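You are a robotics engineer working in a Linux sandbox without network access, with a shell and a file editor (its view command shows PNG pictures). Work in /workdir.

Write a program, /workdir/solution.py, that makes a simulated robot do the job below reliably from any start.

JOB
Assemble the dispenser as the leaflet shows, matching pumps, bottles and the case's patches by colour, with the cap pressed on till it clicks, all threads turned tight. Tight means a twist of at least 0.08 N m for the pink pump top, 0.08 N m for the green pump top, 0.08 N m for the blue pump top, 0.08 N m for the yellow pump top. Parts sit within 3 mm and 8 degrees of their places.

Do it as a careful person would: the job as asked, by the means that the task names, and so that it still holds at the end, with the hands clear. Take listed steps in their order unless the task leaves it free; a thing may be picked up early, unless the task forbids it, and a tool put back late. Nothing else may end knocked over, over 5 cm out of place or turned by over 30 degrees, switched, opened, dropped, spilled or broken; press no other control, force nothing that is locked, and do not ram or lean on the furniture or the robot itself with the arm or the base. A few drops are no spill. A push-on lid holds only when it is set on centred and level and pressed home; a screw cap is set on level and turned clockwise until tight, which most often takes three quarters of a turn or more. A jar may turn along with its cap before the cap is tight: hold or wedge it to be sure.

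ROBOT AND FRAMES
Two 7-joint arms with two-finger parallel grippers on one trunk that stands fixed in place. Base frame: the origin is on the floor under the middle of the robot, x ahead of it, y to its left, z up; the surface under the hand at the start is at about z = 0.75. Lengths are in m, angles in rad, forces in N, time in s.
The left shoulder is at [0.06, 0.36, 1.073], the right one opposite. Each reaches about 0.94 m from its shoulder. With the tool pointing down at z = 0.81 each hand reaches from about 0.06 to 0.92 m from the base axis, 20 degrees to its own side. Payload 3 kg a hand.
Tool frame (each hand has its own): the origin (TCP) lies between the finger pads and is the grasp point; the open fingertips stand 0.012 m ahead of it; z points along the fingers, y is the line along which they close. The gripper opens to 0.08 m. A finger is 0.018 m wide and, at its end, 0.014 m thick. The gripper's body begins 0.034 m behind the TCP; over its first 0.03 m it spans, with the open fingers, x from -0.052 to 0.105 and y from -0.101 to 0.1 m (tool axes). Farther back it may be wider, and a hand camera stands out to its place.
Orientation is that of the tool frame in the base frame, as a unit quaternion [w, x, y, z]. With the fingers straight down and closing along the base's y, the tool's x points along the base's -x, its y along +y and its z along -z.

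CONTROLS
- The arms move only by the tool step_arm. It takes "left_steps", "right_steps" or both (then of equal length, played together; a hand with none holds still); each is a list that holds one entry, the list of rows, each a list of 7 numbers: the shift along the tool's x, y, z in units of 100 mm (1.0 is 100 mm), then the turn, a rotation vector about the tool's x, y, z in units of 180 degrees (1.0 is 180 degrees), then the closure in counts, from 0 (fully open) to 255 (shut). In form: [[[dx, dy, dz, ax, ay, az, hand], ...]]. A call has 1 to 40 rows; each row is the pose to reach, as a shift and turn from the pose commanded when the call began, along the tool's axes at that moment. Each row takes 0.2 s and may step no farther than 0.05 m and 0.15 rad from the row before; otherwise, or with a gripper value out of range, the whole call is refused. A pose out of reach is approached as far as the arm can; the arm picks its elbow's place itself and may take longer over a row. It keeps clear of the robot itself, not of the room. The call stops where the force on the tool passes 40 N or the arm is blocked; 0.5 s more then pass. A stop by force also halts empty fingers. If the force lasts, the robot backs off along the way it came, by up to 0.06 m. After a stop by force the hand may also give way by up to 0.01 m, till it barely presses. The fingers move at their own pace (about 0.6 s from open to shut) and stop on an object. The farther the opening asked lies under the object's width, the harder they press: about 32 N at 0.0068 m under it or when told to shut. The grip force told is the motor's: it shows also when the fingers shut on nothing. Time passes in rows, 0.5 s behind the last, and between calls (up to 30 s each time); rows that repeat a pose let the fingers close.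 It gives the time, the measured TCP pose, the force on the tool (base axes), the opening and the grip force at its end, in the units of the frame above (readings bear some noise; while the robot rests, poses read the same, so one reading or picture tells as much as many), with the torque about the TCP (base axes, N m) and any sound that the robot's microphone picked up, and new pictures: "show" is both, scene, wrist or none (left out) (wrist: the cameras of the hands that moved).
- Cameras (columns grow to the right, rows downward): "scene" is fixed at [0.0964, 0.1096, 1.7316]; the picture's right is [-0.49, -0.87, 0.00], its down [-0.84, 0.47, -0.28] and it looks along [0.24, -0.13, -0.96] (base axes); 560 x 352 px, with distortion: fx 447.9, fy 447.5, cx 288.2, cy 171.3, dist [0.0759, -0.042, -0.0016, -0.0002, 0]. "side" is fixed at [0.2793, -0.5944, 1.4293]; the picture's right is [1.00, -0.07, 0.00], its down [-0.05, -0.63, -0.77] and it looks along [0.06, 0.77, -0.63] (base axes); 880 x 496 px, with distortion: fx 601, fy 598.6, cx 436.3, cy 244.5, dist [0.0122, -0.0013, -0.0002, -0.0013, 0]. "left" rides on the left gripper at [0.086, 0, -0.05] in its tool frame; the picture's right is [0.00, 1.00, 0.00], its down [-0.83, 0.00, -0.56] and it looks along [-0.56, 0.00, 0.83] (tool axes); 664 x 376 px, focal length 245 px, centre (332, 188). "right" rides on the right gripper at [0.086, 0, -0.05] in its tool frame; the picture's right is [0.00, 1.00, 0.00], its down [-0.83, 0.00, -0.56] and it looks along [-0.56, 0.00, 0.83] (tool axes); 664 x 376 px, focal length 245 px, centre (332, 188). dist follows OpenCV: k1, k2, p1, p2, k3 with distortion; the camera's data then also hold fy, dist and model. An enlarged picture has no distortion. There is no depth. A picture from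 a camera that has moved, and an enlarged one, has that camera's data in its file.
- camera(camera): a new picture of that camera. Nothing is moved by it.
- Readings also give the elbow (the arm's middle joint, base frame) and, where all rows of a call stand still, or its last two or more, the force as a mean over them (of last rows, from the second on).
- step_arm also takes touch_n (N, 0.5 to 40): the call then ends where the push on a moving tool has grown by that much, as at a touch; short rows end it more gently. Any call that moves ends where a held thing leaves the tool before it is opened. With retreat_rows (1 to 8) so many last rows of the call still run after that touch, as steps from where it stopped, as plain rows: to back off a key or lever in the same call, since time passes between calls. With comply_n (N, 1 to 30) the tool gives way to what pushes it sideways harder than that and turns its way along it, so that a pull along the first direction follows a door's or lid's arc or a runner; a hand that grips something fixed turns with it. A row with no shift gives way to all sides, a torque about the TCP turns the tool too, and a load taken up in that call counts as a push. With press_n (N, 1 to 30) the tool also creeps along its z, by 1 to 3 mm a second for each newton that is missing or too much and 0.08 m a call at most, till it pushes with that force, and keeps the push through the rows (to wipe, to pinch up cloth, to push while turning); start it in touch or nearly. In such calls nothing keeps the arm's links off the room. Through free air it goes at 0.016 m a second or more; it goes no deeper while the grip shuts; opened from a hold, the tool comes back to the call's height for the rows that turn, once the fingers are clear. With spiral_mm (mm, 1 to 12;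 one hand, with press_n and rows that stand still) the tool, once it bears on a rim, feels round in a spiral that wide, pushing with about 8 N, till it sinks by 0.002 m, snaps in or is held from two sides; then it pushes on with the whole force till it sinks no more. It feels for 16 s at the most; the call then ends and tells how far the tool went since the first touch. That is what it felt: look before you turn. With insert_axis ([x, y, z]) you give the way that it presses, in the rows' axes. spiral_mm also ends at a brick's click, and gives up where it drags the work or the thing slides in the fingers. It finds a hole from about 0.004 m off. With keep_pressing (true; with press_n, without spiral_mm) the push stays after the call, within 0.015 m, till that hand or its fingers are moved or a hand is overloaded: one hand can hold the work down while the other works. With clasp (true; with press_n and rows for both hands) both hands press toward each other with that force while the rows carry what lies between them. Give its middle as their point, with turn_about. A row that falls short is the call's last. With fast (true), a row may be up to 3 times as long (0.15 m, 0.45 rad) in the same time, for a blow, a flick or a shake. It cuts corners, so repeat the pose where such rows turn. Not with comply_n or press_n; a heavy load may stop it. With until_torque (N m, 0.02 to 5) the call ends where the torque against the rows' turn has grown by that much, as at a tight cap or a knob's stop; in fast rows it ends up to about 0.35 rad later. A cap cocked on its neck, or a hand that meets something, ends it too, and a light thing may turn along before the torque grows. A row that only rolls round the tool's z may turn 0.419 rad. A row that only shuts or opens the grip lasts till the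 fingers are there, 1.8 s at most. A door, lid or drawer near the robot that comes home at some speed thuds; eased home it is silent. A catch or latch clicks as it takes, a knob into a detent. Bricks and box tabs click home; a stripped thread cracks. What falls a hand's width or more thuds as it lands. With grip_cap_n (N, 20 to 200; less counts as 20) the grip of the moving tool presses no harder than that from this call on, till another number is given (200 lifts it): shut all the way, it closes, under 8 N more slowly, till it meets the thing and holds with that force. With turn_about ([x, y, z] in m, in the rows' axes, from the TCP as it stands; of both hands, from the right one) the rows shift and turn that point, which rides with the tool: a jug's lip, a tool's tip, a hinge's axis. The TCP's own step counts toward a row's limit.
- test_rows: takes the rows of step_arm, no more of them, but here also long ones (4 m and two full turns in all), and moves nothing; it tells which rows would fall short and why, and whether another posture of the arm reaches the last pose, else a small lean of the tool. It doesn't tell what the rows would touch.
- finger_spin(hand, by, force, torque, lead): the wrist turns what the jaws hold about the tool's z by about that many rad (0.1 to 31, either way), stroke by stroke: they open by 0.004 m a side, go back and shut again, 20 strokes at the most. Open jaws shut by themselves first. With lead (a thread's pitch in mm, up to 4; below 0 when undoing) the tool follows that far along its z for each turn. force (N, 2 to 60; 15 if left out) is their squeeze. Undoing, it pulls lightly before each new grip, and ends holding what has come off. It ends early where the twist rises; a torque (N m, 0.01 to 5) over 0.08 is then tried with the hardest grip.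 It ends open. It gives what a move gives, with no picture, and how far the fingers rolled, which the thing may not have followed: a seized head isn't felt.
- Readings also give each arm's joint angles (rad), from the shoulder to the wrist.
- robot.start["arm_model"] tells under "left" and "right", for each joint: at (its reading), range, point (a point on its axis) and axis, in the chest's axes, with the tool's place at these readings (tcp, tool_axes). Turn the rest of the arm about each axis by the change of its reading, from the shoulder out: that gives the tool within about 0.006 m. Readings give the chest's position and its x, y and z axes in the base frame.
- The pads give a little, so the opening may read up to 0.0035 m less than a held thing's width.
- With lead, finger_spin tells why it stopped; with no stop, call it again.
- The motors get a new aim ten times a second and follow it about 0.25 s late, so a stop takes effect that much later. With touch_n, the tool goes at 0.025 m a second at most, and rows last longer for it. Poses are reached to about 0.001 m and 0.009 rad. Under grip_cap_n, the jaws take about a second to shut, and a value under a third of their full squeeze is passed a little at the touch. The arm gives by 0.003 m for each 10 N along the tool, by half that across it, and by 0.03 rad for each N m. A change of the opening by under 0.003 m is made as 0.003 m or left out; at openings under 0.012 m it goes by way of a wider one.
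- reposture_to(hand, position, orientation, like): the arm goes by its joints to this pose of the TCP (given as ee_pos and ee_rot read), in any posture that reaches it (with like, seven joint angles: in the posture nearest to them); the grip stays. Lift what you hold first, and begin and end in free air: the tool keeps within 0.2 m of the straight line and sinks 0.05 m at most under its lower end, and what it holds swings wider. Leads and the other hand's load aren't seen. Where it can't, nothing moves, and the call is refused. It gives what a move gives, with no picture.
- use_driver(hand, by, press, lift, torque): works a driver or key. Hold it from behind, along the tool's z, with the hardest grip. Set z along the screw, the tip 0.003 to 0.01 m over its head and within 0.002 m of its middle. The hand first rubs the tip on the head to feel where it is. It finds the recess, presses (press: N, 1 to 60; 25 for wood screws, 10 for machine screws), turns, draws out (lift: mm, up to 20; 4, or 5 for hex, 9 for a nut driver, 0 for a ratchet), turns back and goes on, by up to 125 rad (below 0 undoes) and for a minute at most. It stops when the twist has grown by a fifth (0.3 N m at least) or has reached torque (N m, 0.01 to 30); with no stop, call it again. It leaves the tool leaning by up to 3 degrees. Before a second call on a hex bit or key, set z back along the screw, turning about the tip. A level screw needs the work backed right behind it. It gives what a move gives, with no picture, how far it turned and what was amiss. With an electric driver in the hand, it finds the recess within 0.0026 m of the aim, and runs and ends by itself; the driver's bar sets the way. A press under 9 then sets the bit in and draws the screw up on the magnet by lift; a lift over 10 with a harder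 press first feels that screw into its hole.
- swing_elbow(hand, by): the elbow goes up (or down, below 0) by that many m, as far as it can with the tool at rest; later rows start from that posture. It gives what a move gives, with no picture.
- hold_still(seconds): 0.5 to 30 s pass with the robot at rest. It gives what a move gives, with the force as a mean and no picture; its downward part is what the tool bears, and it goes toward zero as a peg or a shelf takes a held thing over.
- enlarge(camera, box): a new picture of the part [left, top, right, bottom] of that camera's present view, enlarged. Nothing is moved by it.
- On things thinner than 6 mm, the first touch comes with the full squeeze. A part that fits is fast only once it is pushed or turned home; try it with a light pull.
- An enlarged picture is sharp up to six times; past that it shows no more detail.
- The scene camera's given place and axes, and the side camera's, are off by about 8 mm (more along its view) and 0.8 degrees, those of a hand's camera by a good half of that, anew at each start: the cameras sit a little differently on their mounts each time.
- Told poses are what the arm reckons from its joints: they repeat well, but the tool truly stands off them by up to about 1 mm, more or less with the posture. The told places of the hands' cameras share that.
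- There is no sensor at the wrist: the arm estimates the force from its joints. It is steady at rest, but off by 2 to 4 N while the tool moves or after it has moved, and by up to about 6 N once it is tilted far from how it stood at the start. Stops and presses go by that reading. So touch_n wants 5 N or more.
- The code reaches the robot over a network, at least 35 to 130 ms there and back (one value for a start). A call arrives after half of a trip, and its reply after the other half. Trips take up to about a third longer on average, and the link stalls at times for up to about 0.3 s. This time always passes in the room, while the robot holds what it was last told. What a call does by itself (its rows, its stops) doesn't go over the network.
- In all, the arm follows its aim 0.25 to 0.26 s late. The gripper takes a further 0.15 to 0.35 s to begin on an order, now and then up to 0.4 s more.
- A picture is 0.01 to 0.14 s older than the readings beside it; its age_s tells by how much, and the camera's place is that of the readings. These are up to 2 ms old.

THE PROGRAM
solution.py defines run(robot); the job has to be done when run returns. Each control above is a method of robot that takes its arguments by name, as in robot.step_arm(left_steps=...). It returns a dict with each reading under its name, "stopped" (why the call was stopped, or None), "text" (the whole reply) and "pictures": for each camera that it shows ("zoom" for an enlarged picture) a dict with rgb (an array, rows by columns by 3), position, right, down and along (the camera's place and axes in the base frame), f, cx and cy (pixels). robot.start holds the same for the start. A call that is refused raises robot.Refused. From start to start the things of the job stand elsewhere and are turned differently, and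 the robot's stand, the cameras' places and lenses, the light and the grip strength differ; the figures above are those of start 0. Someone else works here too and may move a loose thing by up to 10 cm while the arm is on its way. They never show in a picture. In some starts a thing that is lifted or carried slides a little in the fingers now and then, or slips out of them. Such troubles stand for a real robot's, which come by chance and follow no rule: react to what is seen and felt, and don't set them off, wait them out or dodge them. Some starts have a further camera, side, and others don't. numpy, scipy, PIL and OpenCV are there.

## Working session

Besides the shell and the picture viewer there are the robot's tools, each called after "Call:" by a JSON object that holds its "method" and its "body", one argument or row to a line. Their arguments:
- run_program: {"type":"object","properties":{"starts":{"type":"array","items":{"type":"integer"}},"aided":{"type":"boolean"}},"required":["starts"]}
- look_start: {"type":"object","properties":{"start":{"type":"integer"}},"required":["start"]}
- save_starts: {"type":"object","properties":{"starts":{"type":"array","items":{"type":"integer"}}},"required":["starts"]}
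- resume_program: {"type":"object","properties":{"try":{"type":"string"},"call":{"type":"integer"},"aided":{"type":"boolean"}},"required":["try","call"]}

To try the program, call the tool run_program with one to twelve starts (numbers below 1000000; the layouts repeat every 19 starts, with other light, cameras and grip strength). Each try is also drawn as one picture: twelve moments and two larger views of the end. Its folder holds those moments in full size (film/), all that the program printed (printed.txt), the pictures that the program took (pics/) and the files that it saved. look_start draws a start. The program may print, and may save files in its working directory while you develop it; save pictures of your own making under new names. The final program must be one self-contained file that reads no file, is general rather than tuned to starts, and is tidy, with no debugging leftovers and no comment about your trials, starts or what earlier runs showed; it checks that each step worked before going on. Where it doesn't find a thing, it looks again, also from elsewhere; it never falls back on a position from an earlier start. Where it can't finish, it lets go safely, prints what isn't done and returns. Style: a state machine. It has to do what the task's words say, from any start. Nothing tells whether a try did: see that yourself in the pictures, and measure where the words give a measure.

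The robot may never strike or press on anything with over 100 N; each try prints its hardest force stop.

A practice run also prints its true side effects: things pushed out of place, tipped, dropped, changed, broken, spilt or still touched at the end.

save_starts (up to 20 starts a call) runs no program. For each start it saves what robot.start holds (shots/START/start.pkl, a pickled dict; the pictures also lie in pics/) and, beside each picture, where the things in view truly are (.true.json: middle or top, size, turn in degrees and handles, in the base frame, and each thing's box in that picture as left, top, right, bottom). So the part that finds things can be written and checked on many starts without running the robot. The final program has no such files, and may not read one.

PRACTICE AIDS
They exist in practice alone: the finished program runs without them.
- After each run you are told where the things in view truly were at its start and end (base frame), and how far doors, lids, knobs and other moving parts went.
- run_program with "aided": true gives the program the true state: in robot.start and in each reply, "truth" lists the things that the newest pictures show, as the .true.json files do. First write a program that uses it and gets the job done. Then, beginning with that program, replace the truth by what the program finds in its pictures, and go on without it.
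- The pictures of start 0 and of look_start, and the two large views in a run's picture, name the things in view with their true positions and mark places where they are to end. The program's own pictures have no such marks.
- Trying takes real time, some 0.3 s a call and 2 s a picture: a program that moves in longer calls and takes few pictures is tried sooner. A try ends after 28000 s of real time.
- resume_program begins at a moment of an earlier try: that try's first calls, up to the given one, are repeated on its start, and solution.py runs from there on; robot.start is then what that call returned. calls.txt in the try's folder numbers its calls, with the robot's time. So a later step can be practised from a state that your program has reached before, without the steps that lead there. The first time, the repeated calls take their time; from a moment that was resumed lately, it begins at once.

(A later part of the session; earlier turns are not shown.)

```bash
cd /workdir; cat > t1.py <<'E'
import json,glob,pickle
for s in range(19):
    d={}
    for f in glob.glob(f'shots/{s}/pics/*.true.json'):
        for t in json.load(open(f))['things']: d[t['name']]=t
    st=pickle.load(open(f'shots/{s}/start.pkl','rb'))
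    print('---',s,list(st['pictures']),st['left_ee_pos'],st['right_ee_pos'], st['chest position'])
    for n in sorted(d):
        t=d[n]
        if any(k in n for k in ['dispenser','travel','pump top','rack','tray','stand']):
            print('   %-24s'%n,t.get('centre'),t.get('size'),t.get('yaw'),t.get('tilt'),t.get('foot_top_z'))
    print('   other:',[(n,d[n].get('centre')) for n in d if not any(k in n for k in ['dispenser','travel','pump top','rack','tray','stand'])])
st=pickle.load(open('shots/0/start.pkl','rb'))
for k,v in st.items():
    if k!='pictures': print(k,v)
print({k:(v if k!='rgb' else v.shape) for k,v in st['pictures']['scene'].items()})
E
python3 t1.py
```

```text
--- 0 ['scene', 'right', 'left', 'side'] [0.5101, 0.35, 1.0206] [0.5473, -0.1059, 1.0356] [0.0, 0.0001, 1.073]
   blue pump top            [0.381, -0.048, 0.819] [0.02, 0.02, 0.103] -93.0 0 [0.768, 0.871]
   blue travel bottle       [0.427, 0.125, 0.806] [0.023, 0.023, 0.089] 100.0 0 [0.762, 0.851]
   dispenser cap            [0.32, 0.217, 0.796] [0.058, 0.058, 0.069] -120.0 0 [0.762, 0.831]
   dispenser case           [0.423, 0.054, 0.78] [0.058, 0.058, 0.06] -96.0 0 [0.75, 0.81]
   dispenser leaflet        [0.596, 0.068, 0.883] [0.42, 0.193, 0.265] -88.0 0 [0.75, 1.016]
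   green pump top           [0.374, -0.21, 0.819] [0.02, 0.02, 0.103] -93.0 0 [0.768, 0.871]
   green travel bottle      [0.426, 0.3, 0.806] [0.023, 0.023, 0.089] -101.0 0 [0.762, 0.851]
   pink pump top            [0.379, -0.102, 0.819] [0.02, 0.02, 0.103] -93.0 0 [0.768, 0.871]
   pink travel bottle       [0.406, 0.194, 0.806] [0.023, 0.023, 0.089] -101.0 0 [0.762, 0.851]
   pump rack                [0.378, -0.129, 0.794] [0.23, 0.1, 0.088] -93.0 0 [0.75, 0.838]
   yellow pump top          [0.376, -0.156, 0.819] [0.02, 0.02, 0.103] -93.0 0 [0.768, 0.871]
   yellow travel bottle     [0.416, 0.247, 0.806] [0.023, 0.023, 0.089] -101.0 0 [0.762, 0.851]
   other: [('hand soap pump', [0.776, -0.136, 0.937]), ('hand soap bottle collar', [0.784, -0.143, 0.836]), ('crumpled tissue', [0.672, 0.369, 0.757]), ('pointed cap', [0.777, -0.015, 0.841])]
--- 1 ['scene', 'right', 'left', 'side'] [0.4987, 0.2298, 1.0694] [0.6274, -0.2316, 1.0945] [-0.0001, -0.0002, 1.073]
   blue pump top            [0.491, -0.119, 0.819] [0.02, 0.02, 0.103] -92.0 0 [0.768, 0.871]
   blue travel bottle       [0.509, 0.076, 0.806] [0.023, 0.023, 0.089] -152.0 0 [0.762, 0.851]
   dispenser cap            [0.367, 0.214, 0.796] [0.058, 0.058, 0.069] 76.0 0 [0.762, 0.831]
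   dispenser case           [0.464, -0.026, 0.78] [0.058, 0.058, 0.06] -87.0 0 [0.75, 0.81]
   dispenser leaflet        [0.659, -0.109, 0.883] [0.42, 0.193, 0.265] -90.0 0 [0.75, 1.016]
   green pump top           [0.486, -0.281, 0.819] [0.02, 0.02, 0.103] -92.0 0 [0.768, 0.871]
   green travel bottle      [0.472, 0.368, 0.762] [0.023, 0.023, 0.089] 2.0 90 [0.75, 0.773]
   pink pump top            [0.489, -0.173, 0.819] [0.02, 0.02, 0.103] -92.0 0 [0.768, 0.871]
   pink travel bottle       [0.512, 0.146, 0.806] [0.023, 0.023, 0.089] 127.0 0 [0.762, 0.851]
   pump rack                [0.489, -0.2, 0.794] [0.23, 0.1, 0.088] -92.0 0 [0.75, 0.838]
   yellow pump top          [0.488, -0.227, 0.819] [0.02, 0.02, 0.103] -92.0 0 [0.768, 0.871]
   yellow travel bottle     [0.48, 0.207, 0.806] [0.023, 0.023, 0.089] -90.0 0 [0.762, 0.851]
   other: [('hand soap pump', [0.826, -0.186, 0.937]), ('bottle board', [0.44, 0.18, 0.763]), ('hand soap bottle', [0.834, -0.193, 0.828]), ('round cap', [0.833, -0.1, 0.829])]
--- 2 ['scene', 'right', 'left', 'side'] [0.5672, 0.2269, 1.1063] [0.5111, -0.2596, 1.0144] [0.0001, 0.0001, 1.0731]
   blue pump top            [0.401, -0.099, 0.819] [0.02, 0.02, 0.103] -84.0 0 [0.768, 0.871]
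   blue travel bottle       [0.372, 0.085, 0.806] [0.023, 0.023, 0.089] -153.0 0 [0.762, 0.851]
   dispenser cap            [0.313, 0.164, 0.796] [0.058, 0.058, 0.069] 8.0 0 [0.762, 0.831]
   dispenser case           [0.436, 0.008, 0.78] [0.058, 0.058, 0.06] -63.0 0 [0.75, 0.81]
   dispenser leaflet        [0.6, 0.022, 0.883] [0.42, 0.193, 0.265] -89.0 0 [0.75, 1.016]
   green pump top           [0.417, -0.26, 0.819] [0.02, 0.02, 0.103] -84.0 0 [0.768, 0.871]
   green travel bottle      [0.511, 0.255, 0.762] [0.023, 0.023, 0.089] 176.0 90 [0.75, 0.774]
   pink pump top            [0.406, -0.152, 0.819] [0.02, 0.02, 0.103] -84.0 0 [0.768, 0.871]
   pink travel bottle       [0.41, 0.154, 0.806] [0.023, 0.023, 0.089] -98.0 0 [0.762, 0.851]
   pump rack                [0.409, -0.179, 0.794] [0.23, 0.1, 0.088] -84.0 0 [0.75, 0.838]
   yellow pump top          [0.412, -0.206, 0.819] [0.02, 0.02, 0.103] -84.0 0 [0.768, 0.871]
   yellow travel bottle     [0.417, 0.207, 0.806] [0.023, 0.023, 0.089] -98.0 0 [0.762, 0.851]
   other: [('hand soap pump', [0.776, -0.186, 0.937]), ('hand soap bottle collar', [0.784, -0.193, 0.836]), ('hand soap bottle', [0.784, -0.193, 0.828]), ('crumpled tissue', [0.672, 0.319, 0.757])]
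--- 3 ['scene', 'right', 'left', 'side'] [0.6205, 0.1615, 1.0493] [0.5836, -0.2637, 1.0645] [0.0, -0.0, 1.0729]
   blue pump top            [0.434, -0.153, 0.819] [0.02, 0.02, 0.103] -87.0 0 [0.768, 0.871]
   blue travel bottle       [0.496, 0.032, 0.806] [0.023, 0.023, 0.089] -89.0 0 [0.762, 0.851]
   dispenser cap            [0.404, 0.085, 0.796] [0.058, 0.058, 0.069] -13.0 0 [0.762, 0.831]
   dispenser case           [0.489, -0.058, 0.78] [0.058, 0.058, 0.06] -107.0 0 [0.75, 0.81]
   dispenser leaflet        [0.654, -0.062, 0.883] [0.42, 0.193, 0.265] -91.0 0 [0.75, 1.016]
   green pump top           [0.441, -0.315, 0.819] [0.02, 0.02, 0.103] -87.0 0 [0.768, 0.871]
   green travel bottle      [0.426, 0.285, 0.762] [0.023, 0.023, 0.089] 135.0 90 [0.75, 0.773]
   pink pump top            [0.436, -0.207, 0.819] [0.02, 0.02, 0.103] -87.0 0 [0.768, 0.871]
   pink travel bottle       [0.495, 0.086, 0.806] [0.023, 0.023, 0.089] -89.0 0 [0.762, 0.851]
   pump rack                [0.438, -0.234, 0.794] [0.23, 0.1, 0.088] -87.0 0 [0.75, 0.838]
   yellow pump top          [0.439, -0.261, 0.819] [0.02, 0.02, 0.103] -87.0 0 [0.768, 0.871]
   yellow travel bottle     [0.494, 0.14, 0.806] [0.023, 0.023, 0.089] -89.0 0 [0.762, 0.851]
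   other: [('hand soap pump', [0.826, -0.236, 0.937]), ('hand soap bottle collar', [0.834, -0.243, 0.836]), ('crumpled tissue', [0.722, 0.269, 0.757]), ('bottle board', [0.454, 0.112, 0.763])]
--- 4 ['scene', 'right', 'left', 'side'] [0.6194, 0.176, 1.0584] [0.5608, -0.2769, 1.0799] [0.0, 0.0002, 1.0729]
   blue pump top            [0.365, -0.157, 0.819] [0.02, 0.02, 0.103] -82.0 0 [0.768, 0.871]
   blue travel bottle       [0.376, 0.047, 0.806] [0.023, 0.023, 0.089] -77.0 0 [0.762, 0.851]
   dispenser cap            [0.259, 0.064, 0.796] [0.058, 0.058, 0.069] 156.0 0 [0.762, 0.831]
   dispenser case           [0.415, -0.06, 0.78] [0.058, 0.058, 0.06] -78.0 0 [0.75, 0.81]
   dispenser leaflet        [0.565, -0.06, 0.883] [0.42, 0.193, 0.265] -90.0 0 [0.75, 1.016]
   green pump top           [0.386, -0.317, 0.819] [0.02, 0.02, 0.103] -82.0 0 [0.768, 0.871]
   green travel bottle      [0.436, 0.221, 0.762] [0.023, 0.023, 0.089] -150.0 90 [0.75, 0.773]
   pink pump top            [0.372, -0.21, 0.819] [0.02, 0.02, 0.103] -82.0 0 [0.768, 0.871]
   pink travel bottle       [0.393, 0.115, 0.806] [0.023, 0.023, 0.089] 49.0 0 [0.762, 0.851]
   yellow pump top          [0.379, -0.264, 0.819] [0.02, 0.02, 0.103] -82.0 0 [0.768, 0.871]
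   yellow travel bottle     [0.352, 0.152, 0.806] [0.023, 0.023, 0.089] -77.0 0 [0.762, 0.851]
   other: [('hand soap pump', [0.726, -0.236, 0.937]), ('hand soap bottle collar', [0.734, -0.243, 0.836]), ('crumpled tissue', [0.622, 0.269, 0.757]), ('hand soap bottle', [0.734, -0.243, 0.828]), ('leather pouch', [0.753, 0.048, 0.789])]
--- 5 ['scene', 'right', 'left', 'side'] [0.4951, 0.3719, 1.0596] [0.4827, -0.0491, 1.0403] [0.0, 0.0001, 1.0729]
   blue pump top            [0.361, -0.022, 0.819] [0.02, 0.02, 0.103] -99.0 0 [0.768, 0.871]
   blue travel bottle       [0.377, 0.188, 0.806] [0.023, 0.023, 0.089] -100.0 0 [0.762, 0.851]
   dispenser cap            [0.328, 0.366, 0.796] [0.058, 0.058, 0.069] 169.0 0 [0.762, 0.831]
   dispenser case           [0.383, 0.093, 0.78] [0.058, 0.058, 0.06] -104.0 0 [0.75, 0.81]
   dispenser leaflet        [0.565, 0.09, 0.883] [0.42, 0.193, 0.265] -90.0 0 [0.75, 1.016]
   green pump top           [0.337, -0.182, 0.819] [0.02, 0.02, 0.103] -99.0 0 [0.768, 0.871]
   green travel bottle      [0.445, 0.43, 0.762] [0.023, 0.023, 0.089] -106.0 90 [0.75, 0.773]
   pink pump top            [0.353, -0.075, 0.819] [0.02, 0.02, 0.103] -99.0 0 [0.768, 0.871]
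   pink travel bottle       [0.386, 0.242, 0.806] [0.023, 0.023, 0.089] -100.0 0 [0.762, 0.851]
   pump rack                [0.349, -0.102, 0.794] [0.23, 0.1, 0.088] -99.0 0 [0.75, 0.838]
   yellow pump top          [0.345, -0.129, 0.819] [0.02, 0.02, 0.103] -99.0 0 [0.768, 0.871]
   yellow travel bottle     [0.396, 0.295, 0.806] [0.023, 0.023, 0.089] -100.0 0 [0.762, 0.851]
   other: [('crumpled tissue', [0.622, 0.419, 0.757]), ('bottle board', [0.352, 0.275, 0.763]), ('hair tie', [0.685, 0.515, 0.752]), ('hair tie crimp', [0.683, 0.53, 0.752])]
--- 6 ['scene', 'right', 'left', 'side'] [0.5419, 0.2811, 1.1043] [0.529, -0.2167, 1.0127] [0.0, -0.0001, 1.073]
   blue pump top            [0.721, -0.109, 0.819] [0.02, 0.02, 0.103] -96.0 0 [0.768, 0.871]
   blue travel bottle       [0.728, 0.099, 0.806] [0.023, 0.023, 0.089] -85.0 0 [0.762, 0.851]
   dispenser cap            [0.66, 0.138, 0.796] [0.058, 0.058, 0.069] 114.0 0 [0.762, 0.831]
   dispenser case           [0.73, 0.0, 0.78] [0.058, 0.058, 0.06] -116.0 0 [0.75, 0.81]
   green pump top           [0.705, -0.27, 0.819] [0.02, 0.02, 0.103] -96.0 0 [0.768, 0.871]
   green travel bottle      [0.668, 0.356, 0.762] [0.023, 0.023, 0.089] 149.0 90 [0.75, 0.773]
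   pink pump top            [0.716, -0.162, 0.819] [0.02, 0.02, 0.103] -96.0 0 [0.768, 0.871]
   pink travel bottle       [0.723, 0.153, 0.806] [0.023, 0.023, 0.089] -85.0 0 [0.762, 0.851]
   pump rack                [0.713, -0.189, 0.794] [0.23, 0.1, 0.088] -96.0 0 [0.75, 0.838]
   yellow pump top          [0.71, -0.216, 0.819] [0.02, 0.02, 0.103] -96.0 0 [0.768, 0.871]
   yellow travel bottle     [0.719, 0.206, 0.806] [0.023, 0.023, 0.089] -85.0 0 [0.762, 0.851]
   other: [('bottle board', [0.681, 0.176, 0.763])]
--- 7 ['scene', 'right', 'left', 'side'] [0.5011, 0.2534, 1.0437] [0.4667, -0.2425, 1.0886] [0.0001, 0.0001, 1.073]
   blue pump top            [0.367, -0.107, 0.819] [0.02, 0.02, 0.103] -99.0 0 [0.768, 0.871]
   blue travel bottle       [0.392, 0.085, 0.806] [0.023, 0.023, 0.089] -83.0 0 [0.762, 0.851]
   dispenser cap            [0.248, 0.134, 0.793] [0.058, 0.058, 0.069] -31.0 14 [0.75, 0.837]
   dispenser case           [0.398, -0.018, 0.78] [0.058, 0.058, 0.06] -97.0 0 [0.75, 0.81]
   dispenser leaflet        [0.555, 0.017, 0.883] [0.42, 0.193, 0.265] -91.0 0 [0.75, 1.016]
   green pump top           [0.342, -0.268, 0.819] [0.02, 0.02, 0.103] -99.0 0 [0.768, 0.871]
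   green travel bottle      [0.373, 0.246, 0.806] [0.023, 0.023, 0.089] -83.0 0 [0.762, 0.851]
   pink pump top            [0.358, -0.161, 0.819] [0.02, 0.02, 0.103] -99.0 0 [0.768, 0.871]
   pink travel bottle       [0.385, 0.138, 0.806] [0.023, 0.023, 0.089] -83.0 0 [0.762, 0.851]
   pump rack                [0.355, -0.188, 0.794] [0.23, 0.1, 0.088] -99.0 0 [0.75, 0.838]
   yellow pump top          [0.35, -0.214, 0.819] [0.02, 0.02, 0.103] -99.0 0 [0.768, 0.871]
   yellow travel bottle     [0.415, 0.206, 0.806] [0.023, 0.023, 0.089] -28.0 0 [0.762, 0.851]
   other: [('hand soap pump', [0.726, -0.186, 0.937]), ('crumpled tissue', [0.622, 0.319, 0.757]), ('bottle board', [0.343, 0.161, 0.763]), ('hand soap bottle collar', [0.734, -0.193, 0.836])]
--- 8 ['scene', 'right', 'left', 'side'] [0.5165, 0.2253, 1.0598] [0.5285, -0.1483, 1.0341] [0.0001, -0.0001, 1.0732]
   blue pump top            [0.42, -0.068, 0.819] [0.02, 0.02, 0.103] -84.0 0 [0.768, 0.871]
   blue travel bottle       [0.467, 0.132, 0.806] [0.023, 0.023, 0.089] -97.0 0 [0.762, 0.851]
   dispenser cap            [0.384, 0.3, 0.796] [0.058, 0.058, 0.069] 48.0 0 [0.762, 0.831]
   dispenser case           [0.5, 0.042, 0.78] [0.058, 0.058, 0.06] -103.0 0 [0.75, 0.81]
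   dispenser leaflet        [0.654, 0.062, 0.883] [0.42, 0.193, 0.265] -90.0 0 [0.75, 1.016]
   green pump top           [0.436, -0.23, 0.819] [0.02, 0.02, 0.103] -84.0 0 [0.768, 0.871]
   green travel bottle      [0.471, 0.387, 0.762] [0.023, 0.023, 0.089] 10.0 90 [0.75, 0.773]
   pink pump top            [0.425, -0.122, 0.819] [0.02, 0.02, 0.103] -84.0 0 [0.768, 0.871]
   pink travel bottle       [0.474, 0.186, 0.806] [0.023, 0.023, 0.089] -97.0 0 [0.762, 0.851]
   pump rack                [0.428, -0.149, 0.794] [0.23, 0.1, 0.088] -84.0 0 [0.75, 0.838]
   yellow pump top          [0.431, -0.176, 0.819] [0.02, 0.02, 0.103] -84.0 0 [0.768, 0.871]
   yellow travel bottle     [0.481, 0.239, 0.806] [0.023, 0.023, 0.089] -97.0 0 [0.762, 0.851]
   other: [('bottle board', [0.438, 0.218, 0.763]), ('hand soap pump', [0.826, -0.136, 0.937]), ('hand soap bottle collar', [0.834, -0.143, 0.836]), ('hand soap bottle', [0.834, -0.143, 0.828])]
--- 9 ['scene', 'right', 'left', 'side'] [0.5611, 0.217, 1.0262] [0.6054, -0.2383, 1.077] [0.0001, 0.0001, 1.073]
   blue pump top            [0.371, -0.105, 0.819] [0.02, 0.02, 0.103] -86.0 0 [0.768, 0.871]
   blue travel bottle       [0.463, 0.073, 0.806] [0.023, 0.023, 0.089] 80.0 0 [0.762, 0.851]
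   dispenser cap            [0.318, 0.113, 0.796] [0.058, 0.058, 0.069] -140.0 0 [0.762, 0.831]
   dispenser case           [0.413, -0.01, 0.78] [0.058, 0.058, 0.06] -71.0 0 [0.75, 0.81]
   dispenser leaflet        [0.601, -0.003, 0.883] [0.42, 0.193, 0.265] -90.0 0 [0.75, 1.016]
   green pump top           [0.382, -0.267, 0.819] [0.02, 0.02, 0.103] -86.0 0 [0.768, 0.871]
   green travel bottle      [0.475, 0.245, 0.806] [0.023, 0.023, 0.089] 128.0 0 [0.762, 0.851]
   pink pump top            [0.375, -0.159, 0.819] [0.02, 0.02, 0.103] -86.0 0 [0.768, 0.871]
   pink travel bottle       [0.431, 0.144, 0.806] [0.023, 0.023, 0.089] -92.0 0 [0.762, 0.851]
   yellow pump top          [0.378, -0.213, 0.819] [0.02, 0.02, 0.103] -86.0 0 [0.768, 0.871]
   yellow travel bottle     [0.467, 0.199, 0.806] [0.023, 0.023, 0.089] -65.0 0 [0.762, 0.851]
   other: [('hand soap pump', [0.776, -0.186, 0.937]), ('hand soap bottle collar', [0.784, -0.193, 0.836]), ('crumpled tissue', [0.672, 0.319, 0.757]), ('hand soap bottle', [0.784, -0.193, 0.828]), ('bottle board', [0.393, 0.172, 0.763])]
--- 10 ['scene', 'right', 'left', 'side'] [0.5095, 0.1619, 1.0601] [0.4696, -0.2467, 1.0857] [-0.0, 0.0001, 1.0732]
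   blue pump top            [0.373, -0.157, 0.819] [0.02, 0.02, 0.103] -87.0 0 [0.768, 0.871]
   blue travel bottle       [0.389, 0.071, 0.806] [0.023, 0.023, 0.089] -82.0 0 [0.762, 0.851]
   dispenser cap            [0.273, 0.073, 0.796] [0.058, 0.058, 0.069] 98.0 0 [0.762, 0.831]
   dispenser case           [0.402, -0.04, 0.78] [0.058, 0.058, 0.06] -110.0 0 [0.75, 0.81]
   dispenser leaflet        [0.556, -0.041, 0.883] [0.42, 0.193, 0.265] -91.0 0 [0.75, 1.016]
   green pump top           [0.38, -0.319, 0.819] [0.02, 0.02, 0.103] -87.0 0 [0.768, 0.871]
   green travel bottle      [0.457, 0.271, 0.762] [0.023, 0.023, 0.089] 126.0 90 [0.75, 0.773]
   pink pump top            [0.376, -0.211, 0.819] [0.02, 0.02, 0.103] -87.0 0 [0.768, 0.871]
   pink travel bottle       [0.381, 0.124, 0.806] [0.023, 0.023, 0.089] -82.0 0 [0.762, 0.851]
   pump rack                [0.377, -0.238, 0.794] [0.23, 0.1, 0.088] -87.0 0 [0.75, 0.838]
< truncated 73 characters >7.0 0 [0.768, 0.871]
   yellow travel bottle     [0.373, 0.178, 0.806] [0.023, 0.023, 0.089] -82.0 0 [0.762, 0.851]
   other: [('hand soap pump', [0.726, -0.236, 0.937]), ('hand soap bottle collar', [0.734, -0.243, 0.836]), ('crumpled tissue', [0.622, 0.269, 0.757]), ('bottle board', [0.337, 0.145, 0.763])]
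--- 11 ['scene', 'right', 'left', 'side'] [0.6339, 0.1259, 1.1106] [0.4941, -0.4265, 1.0142] [-0.0001, 0.0001, 1.0729]
   blue pump top            [0.359, -0.205, 0.819] [0.02, 0.02, 0.103] -93.0 0 [0.768, 0.871]
   blue travel bottle       [0.364, -0.028, 0.806] [0.023, 0.023, 0.089] -91.0 0 [0.762, 0.851]
   dispenser cap            [0.273, 0.018, 0.796] [0.058, 0.058, 0.069] 134.0 0 [0.762, 0.831]
   dispenser case           [0.399, -0.116, 0.78] [0.058, 0.058, 0.06] -88.0 0 [0.75, 0.81]
   dispenser leaflet        [0.565, -0.11, 0.883] [0.42, 0.193, 0.265] -90.0 0 [0.75, 1.016]
   green pump top           [0.352, -0.367, 0.819] [0.02, 0.02, 0.103] -93.0 0 [0.768, 0.871]
   green travel bottle      [0.469, 0.147, 0.762] [0.023, 0.023, 0.089] -4.0 90 [0.75, 0.774]
   pink pump top            [0.356, -0.259, 0.819] [0.02, 0.02, 0.103] -93.0 0 [0.768, 0.871]
   pink travel bottle       [0.365, 0.026, 0.806] [0.023, 0.023, 0.089] -91.0 0 [0.762, 0.851]
   pump rack                [0.356, -0.286, 0.794] [0.23, 0.1, 0.088] -93.0 0 [0.75, 0.838]
   yellow pump top          [0.354, -0.313, 0.819] [0.02, 0.02, 0.103] -93.0 0 [0.768, 0.871]
   yellow travel bottle     [0.366, 0.08, 0.806] [0.023, 0.023, 0.089] -91.0 0 [0.762, 0.851]
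   other: [('hand soap pump', [0.726, -0.286, 0.937]), ('hand soap bottle collar', [0.734, -0.293, 0.836]), ('hand soap bottle', [0.734, -0.293, 0.828]), ('crumpled tissue', [0.622, 0.219, 0.757])]
--- 12 ['scene', 'right', 'left', 'side'] [0.4382, 0.2996, 1.0452] [0.6531, -0.1312, 1.0324] [0.0, 0.0001, 1.0731]
   blue pump top            [0.503, -0.019, 0.819] [0.02, 0.02, 0.103] -101.0 0 [0.768, 0.871]
   blue travel bottle       [0.511, 0.175, 0.806] [0.023, 0.023, 0.089] -96.0 0 [0.762, 0.851]
   dispenser cap            [0.426, 0.372, 0.793] [0.058, 0.058, 0.069] 146.0 14 [0.75, 0.836]
   dispenser case           [0.545, 0.078, 0.78] [0.058, 0.058, 0.06] -90.0 0 [0.75, 0.81]
   dispenser leaflet        [0.689, -0.006, 0.883] [0.42, 0.193, 0.265] -91.0 0 [0.75, 1.016]
   green pump top           [0.473, -0.179, 0.819] [0.02, 0.02, 0.103] -101.0 0 [0.768, 0.871]
   green travel bottle      [0.602, 0.41, 0.762] [0.023, 0.023, 0.089] -27.0 90 [0.75, 0.773]
   pink pump top            [0.493, -0.073, 0.819] [0.02, 0.02, 0.103] -101.0 0 [0.768, 0.871]
   pink travel bottle       [0.517, 0.229, 0.806] [0.023, 0.023, 0.089] -96.0 0 [0.762, 0.851]
   pump rack                [0.489, -0.099, 0.794] [0.23, 0.1, 0.088] -101.0 0 [0.75, 0.838]
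   yellow pump top          [0.483, -0.126, 0.819] [0.02, 0.02, 0.103] -101.0 0 [0.768, 0.871]
   yellow travel bottle     [0.523, 0.282, 0.806] [0.023, 0.023, 0.089] -96.0 0 [0.762, 0.851]
   other: [('hand soap pump', [0.876, -0.086, 0.937]), ('bottle board', [0.48, 0.26, 0.763]), ('hand soap bottle', [0.884, -0.093, 0.828]), ('round cap', [0.883, 0.001, 0.829])]
--- 13 ['scene', 'right', 'left', 'side'] [0.5353, 0.3412, 1.055] [0.6022, -0.156, 1.0243] [-0.0001, -0.0, 1.073]
   blue pump top            [0.412, -0.022, 0.819] [0.02, 0.02, 0.103] -101.0 0 [0.768, 0.871]
   blue travel bottle       [0.412, 0.188, 0.806] [0.023, 0.023, 0.089] -95.0 0 [0.762, 0.851]
   dispenser cap            [0.309, 0.318, 0.796] [0.058, 0.058, 0.069] 90.0 0 [0.762, 0.831]
   dispenser case           [0.427, 0.082, 0.78] [0.058, 0.058, 0.06] -97.0 0 [0.75, 0.81]
   dispenser leaflet        [0.595, 0.09, 0.883] [0.42, 0.193, 0.265] -93.0 0 [0.75, 1.016]
   green pump top           [0.38, -0.181, 0.819] [0.02, 0.02, 0.103] -101.0 0 [0.768, 0.871]
   green travel bottle      [0.398, 0.379, 0.806] [0.023, 0.023, 0.089] -123.0 0 [0.762, 0.851]
   pink pump top            [0.402, -0.075, 0.819] [0.02, 0.02, 0.103] -101.0 0 [0.768, 0.871]
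   pink travel bottle       [0.417, 0.242, 0.806] [0.023, 0.023, 0.089] -95.0 0 [0.762, 0.851]
   yellow pump top          [0.391, -0.128, 0.819] [0.02, 0.02, 0.103] -101.0 0 [0.768, 0.871]
   yellow travel bottle     [0.422, 0.296, 0.806] [0.023, 0.023, 0.089] -95.0 0 [0.762, 0.851]
   other: [('hand soap pump', [0.776, -0.086, 0.937]), ('hand soap bottle collar', [0.784, -0.093, 0.836]), ('hand soap bottle', [0.784, -0.093, 0.828]), ('round cap', [0.784, 0.0, 0.829]), ('pointed cap', [0.777, 0.035, 0.841])]
--- 14 ['scene', 'right', 'left', 'side'] [0.5855, 0.1777, 1.1018] [0.4591, -0.2531, 1.05] [0.0001, -0.0, 1.0731]
   blue pump top            [0.332, -0.173, 0.819] [0.02, 0.02, 0.103] -94.0 0 [0.768, 0.871]
   blue travel bottle       [0.413, 0.063, 0.806] [0.023, 0.023, 0.089] 112.0 0 [0.762, 0.851]
   dispenser cap            [0.25, 0.115, 0.794] [0.058, 0.058, 0.069] 111.0 16 [0.75, 0.838]
   dispenser case           [0.377, -0.037, 0.78] [0.058, 0.058, 0.06] -61.0 0 [0.75, 0.81]
   dispenser leaflet        [0.56, -0.082, 0.883] [0.42, 0.193, 0.265] -90.0 0 [0.75, 1.016]
   green pump top           [0.322, -0.334, 0.819] [0.02, 0.02, 0.103] -94.0 0 [0.768, 0.871]
   green travel bottle      [0.403, 0.22, 0.806] [0.023, 0.023, 0.089] -99.0 0 [0.762, 0.851]
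   pink pump top            [0.329, -0.226, 0.819] [0.02, 0.02, 0.103] -94.0 0 [0.768, 0.871]
   pink travel bottle       [0.385, 0.113, 0.806] [0.023, 0.023, 0.089] -99.0 0 [0.762, 0.851]
   pump rack                [0.328, -0.253, 0.794] [0.23, 0.1, 0.088] -94.0 0 [0.75, 0.838]
   yellow pump top          [0.325, -0.28, 0.819] [0.02, 0.02, 0.103] -94.0 0 [0.768, 0.871]
   yellow travel bottle     [0.394, 0.167, 0.806] [0.023, 0.023, 0.089] -99.0 0 [0.762, 0.851]
   other: [('hand soap pump', [0.726, -0.236, 0.937]), ('hand soap bottle collar', [0.734, -0.243, 0.836]), ('crumpled tissue', [0.622, 0.269, 0.757]), ('hand soap bottle', [0.734, -0.243, 0.828])]
--- 15 ['scene', 'right', 'left', 'side'] [0.4847, 0.03, 1.106] [0.5077, -0.4257, 1.0253] [0.0002, 0.0001, 1.073]
   blue pump top            [0.321, -0.219, 0.819] [0.02, 0.02, 0.103] -77.0 0 [0.768, 0.871]
   blue travel bottle       [0.343, -0.021, 0.806] [0.023, 0.023, 0.089] -107.0 0 [0.762, 0.851]
   dispenser cap            [0.262, 0.069, 0.796] [0.058, 0.058, 0.069] -31.0 0 [0.762, 0.831]
   dispenser case           [0.392, -0.117, 0.78] [0.058, 0.058, 0.06] -91.0 0 [0.75, 0.81]
   dispenser leaflet        [0.562, -0.105, 0.883] [0.42, 0.193, 0.265] -89.0 0 [0.75, 1.016]
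   green pump top           [0.359, -0.377, 0.819] [0.02, 0.02, 0.103] -77.0 0 [0.768, 0.871]
   green travel bottle      [0.363, 0.153, 0.806] [0.023, 0.023, 0.089] 2.0 0 [0.762, 0.851]
   pink pump top            [0.334, -0.272, 0.819] [0.02, 0.02, 0.103] -77.0 0 [0.768, 0.871]
   pink travel bottle       [0.359, 0.031, 0.806] [0.023, 0.023, 0.089] -107.0 0 [0.762, 0.851]
   pump rack                [0.34, -0.298, 0.794] [0.23, 0.1, 0.088] -77.0 0 [0.75, 0.838]
   yellow pump top          [0.346, -0.324, 0.819] [0.02, 0.02, 0.103] -77.0 0 [0.768, 0.871]
   yellow travel bottle     [0.402, 0.073, 0.806] [0.023, 0.023, 0.089] 72.0 0 [0.762, 0.851]
   other: [('hand soap pump', [0.726, -0.286, 0.937]), ('hand soap bottle collar', [0.734, -0.293, 0.836]), ('hand soap bottle', [0.734, -0.293, 0.828]), ('round cap', [0.733, -0.199, 0.829])]
--- 16 ['scene', 'right', 'left', 'side'] [0.4934, 0.1856, 1.0764] [0.6251, -0.233, 1.1122] [0.0001, -0.0, 1.0731]
   blue pump top            [0.433, -0.118, 0.819] [0.02, 0.02, 0.103] -85.0 0 [0.768, 0.871]
   blue travel bottle       [0.495, 0.11, 0.806] [0.023, 0.023, 0.089] -83.0 0 [0.762, 0.851]
   dispenser cap            [0.367, 0.184, 0.796] [0.058, 0.058, 0.069] 157.0 0 [0.762, 0.831]
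   dispenser case           [0.466, -0.015, 0.78] [0.058, 0.058, 0.06] -86.0 0 [0.75, 0.81]
   dispenser leaflet        [0.658, -0.01, 0.883] [0.42, 0.193, 0.265] -91.0 0 [0.75, 1.016]
   green pump top           [0.447, -0.28, 0.819] [0.02, 0.02, 0.103] -85.0 0 [0.768, 0.871]
   green travel bottle      [0.506, 0.29, 0.806] [0.023, 0.023, 0.089] 31.0 0 [0.762, 0.851]
   pink pump top            [0.437, -0.172, 0.819] [0.02, 0.02, 0.103] -85.0 0 [0.768, 0.871]
   pink travel bottle       [0.488, 0.164, 0.806] [0.023, 0.023, 0.089] -83.0 0 [0.762, 0.851]
   yellow pump top          [0.442, -0.226, 0.819] [0.02, 0.02, 0.103] -85.0 0 [0.768, 0.871]
   yellow travel bottle     [0.481, 0.217, 0.806] [0.023, 0.023, 0.089] -83.0 0 [0.762, 0.851]
   other: [('hand soap pump', [0.826, -0.186, 0.937]), ('hand soap bottle collar', [0.834, -0.193, 0.836]), ('bottle board', [0.445, 0.185, 0.763]), ('hand soap bottle', [0.834, -0.193, 0.828]), ('round cap', [0.833, -0.1, 0.829])]
--- 17 ['scene', 'right', 'left', 'side'] [0.5122, 0.1452, 1.0904] [0.5793, -0.3487, 1.1101] [0.0002, -0.0001, 1.073]
   blue pump top            [0.337, -0.162, 0.819] [0.02, 0.02, 0.103] -92.0 0 [0.768, 0.871]
   blue travel bottle       [0.403, 0.045, 0.806] [0.023, 0.023, 0.089] -79.0 0 [0.762, 0.851]
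   dispenser cap            [0.264, 0.056, 0.794] [0.058, 0.058, 0.069] 149.0 15 [0.75, 0.838]
   dispenser case           [0.4, -0.053, 0.78] [0.058, 0.058, 0.06] -89.0 0 [0.75, 0.81]
   dispenser leaflet        [0.565, -0.06, 0.883] [0.42, 0.193, 0.265] -90.0 0 [0.75, 1.016]
   green pump top           [0.33, -0.324, 0.819] [0.02, 0.02, 0.103] -92.0 0 [0.768, 0.871]
   green travel bottle      [0.405, 0.186, 0.806] [0.023, 0.023, 0.089] -131.0 0 [0.762, 0.851]
   pink pump top            [0.334, -0.216, 0.819] [0.02, 0.02, 0.103] -92.0 0 [0.768, 0.871]
   pink travel bottle       [0.393, 0.098, 0.806] [0.023, 0.023, 0.089] -79.0 0 [0.762, 0.851]
   yellow pump top          [0.332, -0.27, 0.819] [0.02, 0.02, 0.103] -92.0 0 [0.768, 0.871]
   yellow travel bottle     [0.419, 0.146, 0.806] [0.023, 0.023, 0.089] 14.0 0 [0.762, 0.851]
   other: [('hand soap pump', [0.726, -0.236, 0.937]), ('hand soap bottle collar', [0.734, -0.243, 0.836]), ('hand soap bottle', [0.734, -0.243, 0.828]), ('bottle board', [0.349, 0.117, 0.763]), ('crumpled tissue', [0.622, 0.269, 0.757])]
--- 18 ['scene', 'right', 'left', 'side'] [0.5365, 0.3168, 1.1146] [0.4804, -0.068, 1.0387] [0.0002, -0.0, 1.0732]
   blue pump top            [0.517, -0.015, 0.819] [0.02, 0.02, 0.103] -101.0 0 [0.768, 0.871]
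   blue travel bottle       [0.479, 0.125, 0.762] [0.023, 0.023, 0.089] -15.0 90 [0.75, 0.773]
   dispenser cap            [0.422, 0.22, 0.796] [0.058, 0.058, 0.069] -124.0 0 [0.762, 0.831]
   dispenser case           [0.528, 0.118, 0.78] [0.058, 0.058, 0.06] -93.0 0 [0.75, 0.81]
   dispenser leaflet        [0.701, 0.098, 0.883] [0.42, 0.193, 0.265] -93.0 0 [0.75, 1.016]
   green pump top           [0.487, -0.174, 0.819] [0.02, 0.02, 0.103] -101.0 0 [0.768, 0.871]
   green travel bottle      [0.526, 0.372, 0.806] [0.023, 0.023, 0.089] -91.0 0 [0.762, 0.851]
   pink pump top            [0.507, -0.068, 0.819] [0.02, 0.02, 0.103] -101.0 0 [0.768, 0.871]
   pink travel bottle       [0.523, 0.264, 0.806] [0.023, 0.023, 0.089] -91.0 0 [0.762, 0.851]
   pump rack                [0.502, -0.095, 0.794] [0.23, 0.1, 0.088] -101.0 0 [0.75, 0.838]
   yellow pump top          [0.497, -0.121, 0.819] [0.02, 0.02, 0.103] -101.0 0 [0.768, 0.871]
   yellow travel bottle     [0.525, 0.318, 0.806] [0.023, 0.023, 0.089] -91.0 0 [0.762, 0.851]
   other: [('bottle board', [0.484, 0.292, 0.763]), ('hand soap pump', [0.876, -0.086, 0.937]), ('right desk drawer', [0.54, 0.097, 0.649]), ('crumpled tissue', [0.772, 0.419, 0.757])]
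stopped None
text time_s: 0.0
left_ee_pos: [0.5101, 0.35, 1.0206]
left_ee_rot: [0.0, 0.0, 1.0, 0.0]
left_wrist_force: [0.0, 0.0, 0.0]
left_ft_torque: [0.0, 0.0, 0.0]
left_grip_width: 0.0799
left_gripper_force: 0.0
left_joint angles: [0.019, -0.229, 0.002, 2.463, 0.0, 0.906, 0.021]
left_elbow: [0.069, 0.3601, 1.399]
right_ee_pos: [0.5473, -0.1059, 1.0356]
right_ee_rot: [0.0, 0.0, 1.0, 0.0]
right_wrist_force: [0.0, 0.0, 0.0]
right_ft_torque: [0.0, 0.0, 0.0]
right_grip_width: 0.0799
right_gripper_force: 0.1
right_joint angles: [0.403, 0.042, 0.079, 2.112, -0.003, 0.988, 0.483]
right_elbow: [0.1451, -0.3169, 1.3849]
chest position: [0.0, 0.0001, 1.073]
chest axes: [[1.0, -0.0002, 0.0], [0.0002, 1.0, 0.0], [0.0, 0.0, 1.0]]
time_s 0.0
left_ee_pos [0.5101, 0.35, 1.0206]
left_ee_rot [0.0, 0.0, 1.0, 0.0]
left_wrist_force [0.0, 0.0, 0.0]
left_ft_torque [0.0, 0.0, 0.0]
left_grip_width 0.0799
left_gripper_force 0.0
left_joint angles [0.019, -0.229, 0.002, 2.463, 0.0, 0.906, 0.021]
left_elbow [0.069, 0.3601, 1.399]
right_ee_pos [0.5473, -0.1059, 1.0356]
right_ee_rot [0.0, 0.0, 1.0, 0.0]
right_wrist_force [0.0, 0.0, 0.0]
right_ft_torque [0.0, 0.0, 0.0]
right_grip_width 0.0799
right_gripper_force 0.1
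right_joint angles [0.403, 0.042, 0.079, 2.112, -0.003, 0.988, 0.483]
right_elbow [0.1451, -0.3169, 1.3849]
chest position [0.0, 0.0001, 1.073]
chest axes [[1.0, -0.0002, 0.0], [0.0002, 1.0, 0.0], [0.0, 0.0, 1.0]]
arm_model {'left': {'at': [0.01972, -0.22794, 0.00244, 2.46318, 0.0007, 0.90635, 0.02182], 'range': [[-2.86234, 2.86234], [-1.72788, 1.72788], [-2.86234, 2.86234], [0.10472, 3.03687], [-2.86234, 2.86234], [-0.57596, 3.12414], [-3.64774, 2.07694]], 'point': [[0.06, 0.36, 0.0], [0.06, 0.36, 0.0], [-0.0114, 0.3614, 0.3078], [0.069, 0.3596, 0.3265], [0.4221, 0.3519, 0.1546], [0.4221, 0.3519, 0.1546], [0.51, 0.3499, 0.0476]], 'axis': [[0.0, 0.0, -1.0], [0.0198, 0.9998, 0.0], [0.2259, -0.0045, -0.9741], [0.0222, 0.9998, 0.0006], [-0.7871, 0.0171, 0.6166], [0.0218, 0.9998, 0.0001], [0.0001, -0.0001, 1.0]], 'slides': [False, False, False, False, False, False, False], 'tcp': [0.51, 0.35, -0.0524], 'tool_axes': [[-1.0, 0.0001, 0.0001], [0.0001, 1.0, 0.0001], [-0.0001, 0.0001, -1.0]]}, 'right': {'at': [0.40387, 0.04189, 0.07784, 2.11202, -0.00401, 0.98768, 0.48398], 'range': [[-2.86234, 2.86234], [-1.72788, 1.72788], [-2.86234, 2.86234], [0.10472, 3.03687], [-2.86234, 2.86234], [-0.57596, 3.12414], [-3.64774, 2.07694]], 'point': [[0.06, -0.36, 0.0], [0.06, -0.36, 0.0], [0.0722, -0.3548, 0.3157], [0.1452, -0.3166, 0.3123], [0.4694, -0.1466, 0.1697], [0.4694, -0.1466, 0.1697], [0.5473, -0.1057, 0.0627]], 'axis': [[0.0, 0.0, 1.0], [-0.3929, 0.9196, 0.0], [0.0386, 0.0165, 0.9991], [-0.4633, 0.8862, 0.0033], [0.739, 0.3883, -0.5505], [-0.4652, 0.8852, -0.0001], [0.0002, 0.0, -1.0]], 'slides': [False, False, False, False, False, False, False], 'tcp': [0.5473, -0.1057, -0.0373], 'tool_axes': [[-1.0, 0.0001, -0.0002], [0.0001, 1.0, 0.0], [0.0002, 0.0, -1.0]]}}
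{'position': array([0.0964, 0.1096, 1.7316]), 'right': array([-0.4858, -0.874 ,  0.    ]), 'down': array([-0.8402,  0.467 , -0.2758]), 'along': array([ 0.2411, -0.134 , -0.9612]), 'f': 447.9, 'cx': 288.2, 'cy': 171.3, 'fy': 447.5, 'dist': array([ 0.0759, -0.042 , -0.0016, -0.0002,  0.    ]), 'model': 'radial', 'age_s': 0.03, 'rgb': (352, 560, 3)}
```

```bash
cd /workdir; cat > m.py <<'E'
import cv2,numpy as np,sys
def mont(files,cols,out,scale=1,labels=None):
    ims=[cv2.imread(f) if isinstance(f,str) else f for f in files]
    ims=[cv2.resize(i,None,fx=scale,fy=scale,interpolation=cv2.INTER_CUBIC if scale>1 else cv2.INTER_AREA) for i in ims]
    h=max(i.shape[0] for i in ims);w=max(i.shape[1] for i in ims)
    rows=(len(ims)+cols-1)//cols
    M=np.zeros((rows*h,cols*w,3),np.uint8)
    for k,i in enumerate(ims):
        r,c=divmod(k,cols);M[r*h:r*h+i.shape[0],c*w:c*w+i.shape[1]]=i
        cv2.putText(M,str(labels[k] if labels else k),(c*w+3,r*h+16),0,0.55,(0,255,255),2)
    cv2.imwrite(out,M)
E
python3 -c "
from m import *
mont([f'shots/{s}/pics/000_scene.png' for s in range(9)],3,'v1.png')
mont([f'shots/{s}/pics/000_scene.png' for s in range(9,19)],3,'v2.png',labels=list(range(9,19)))
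"
```

```text
(no output)
```

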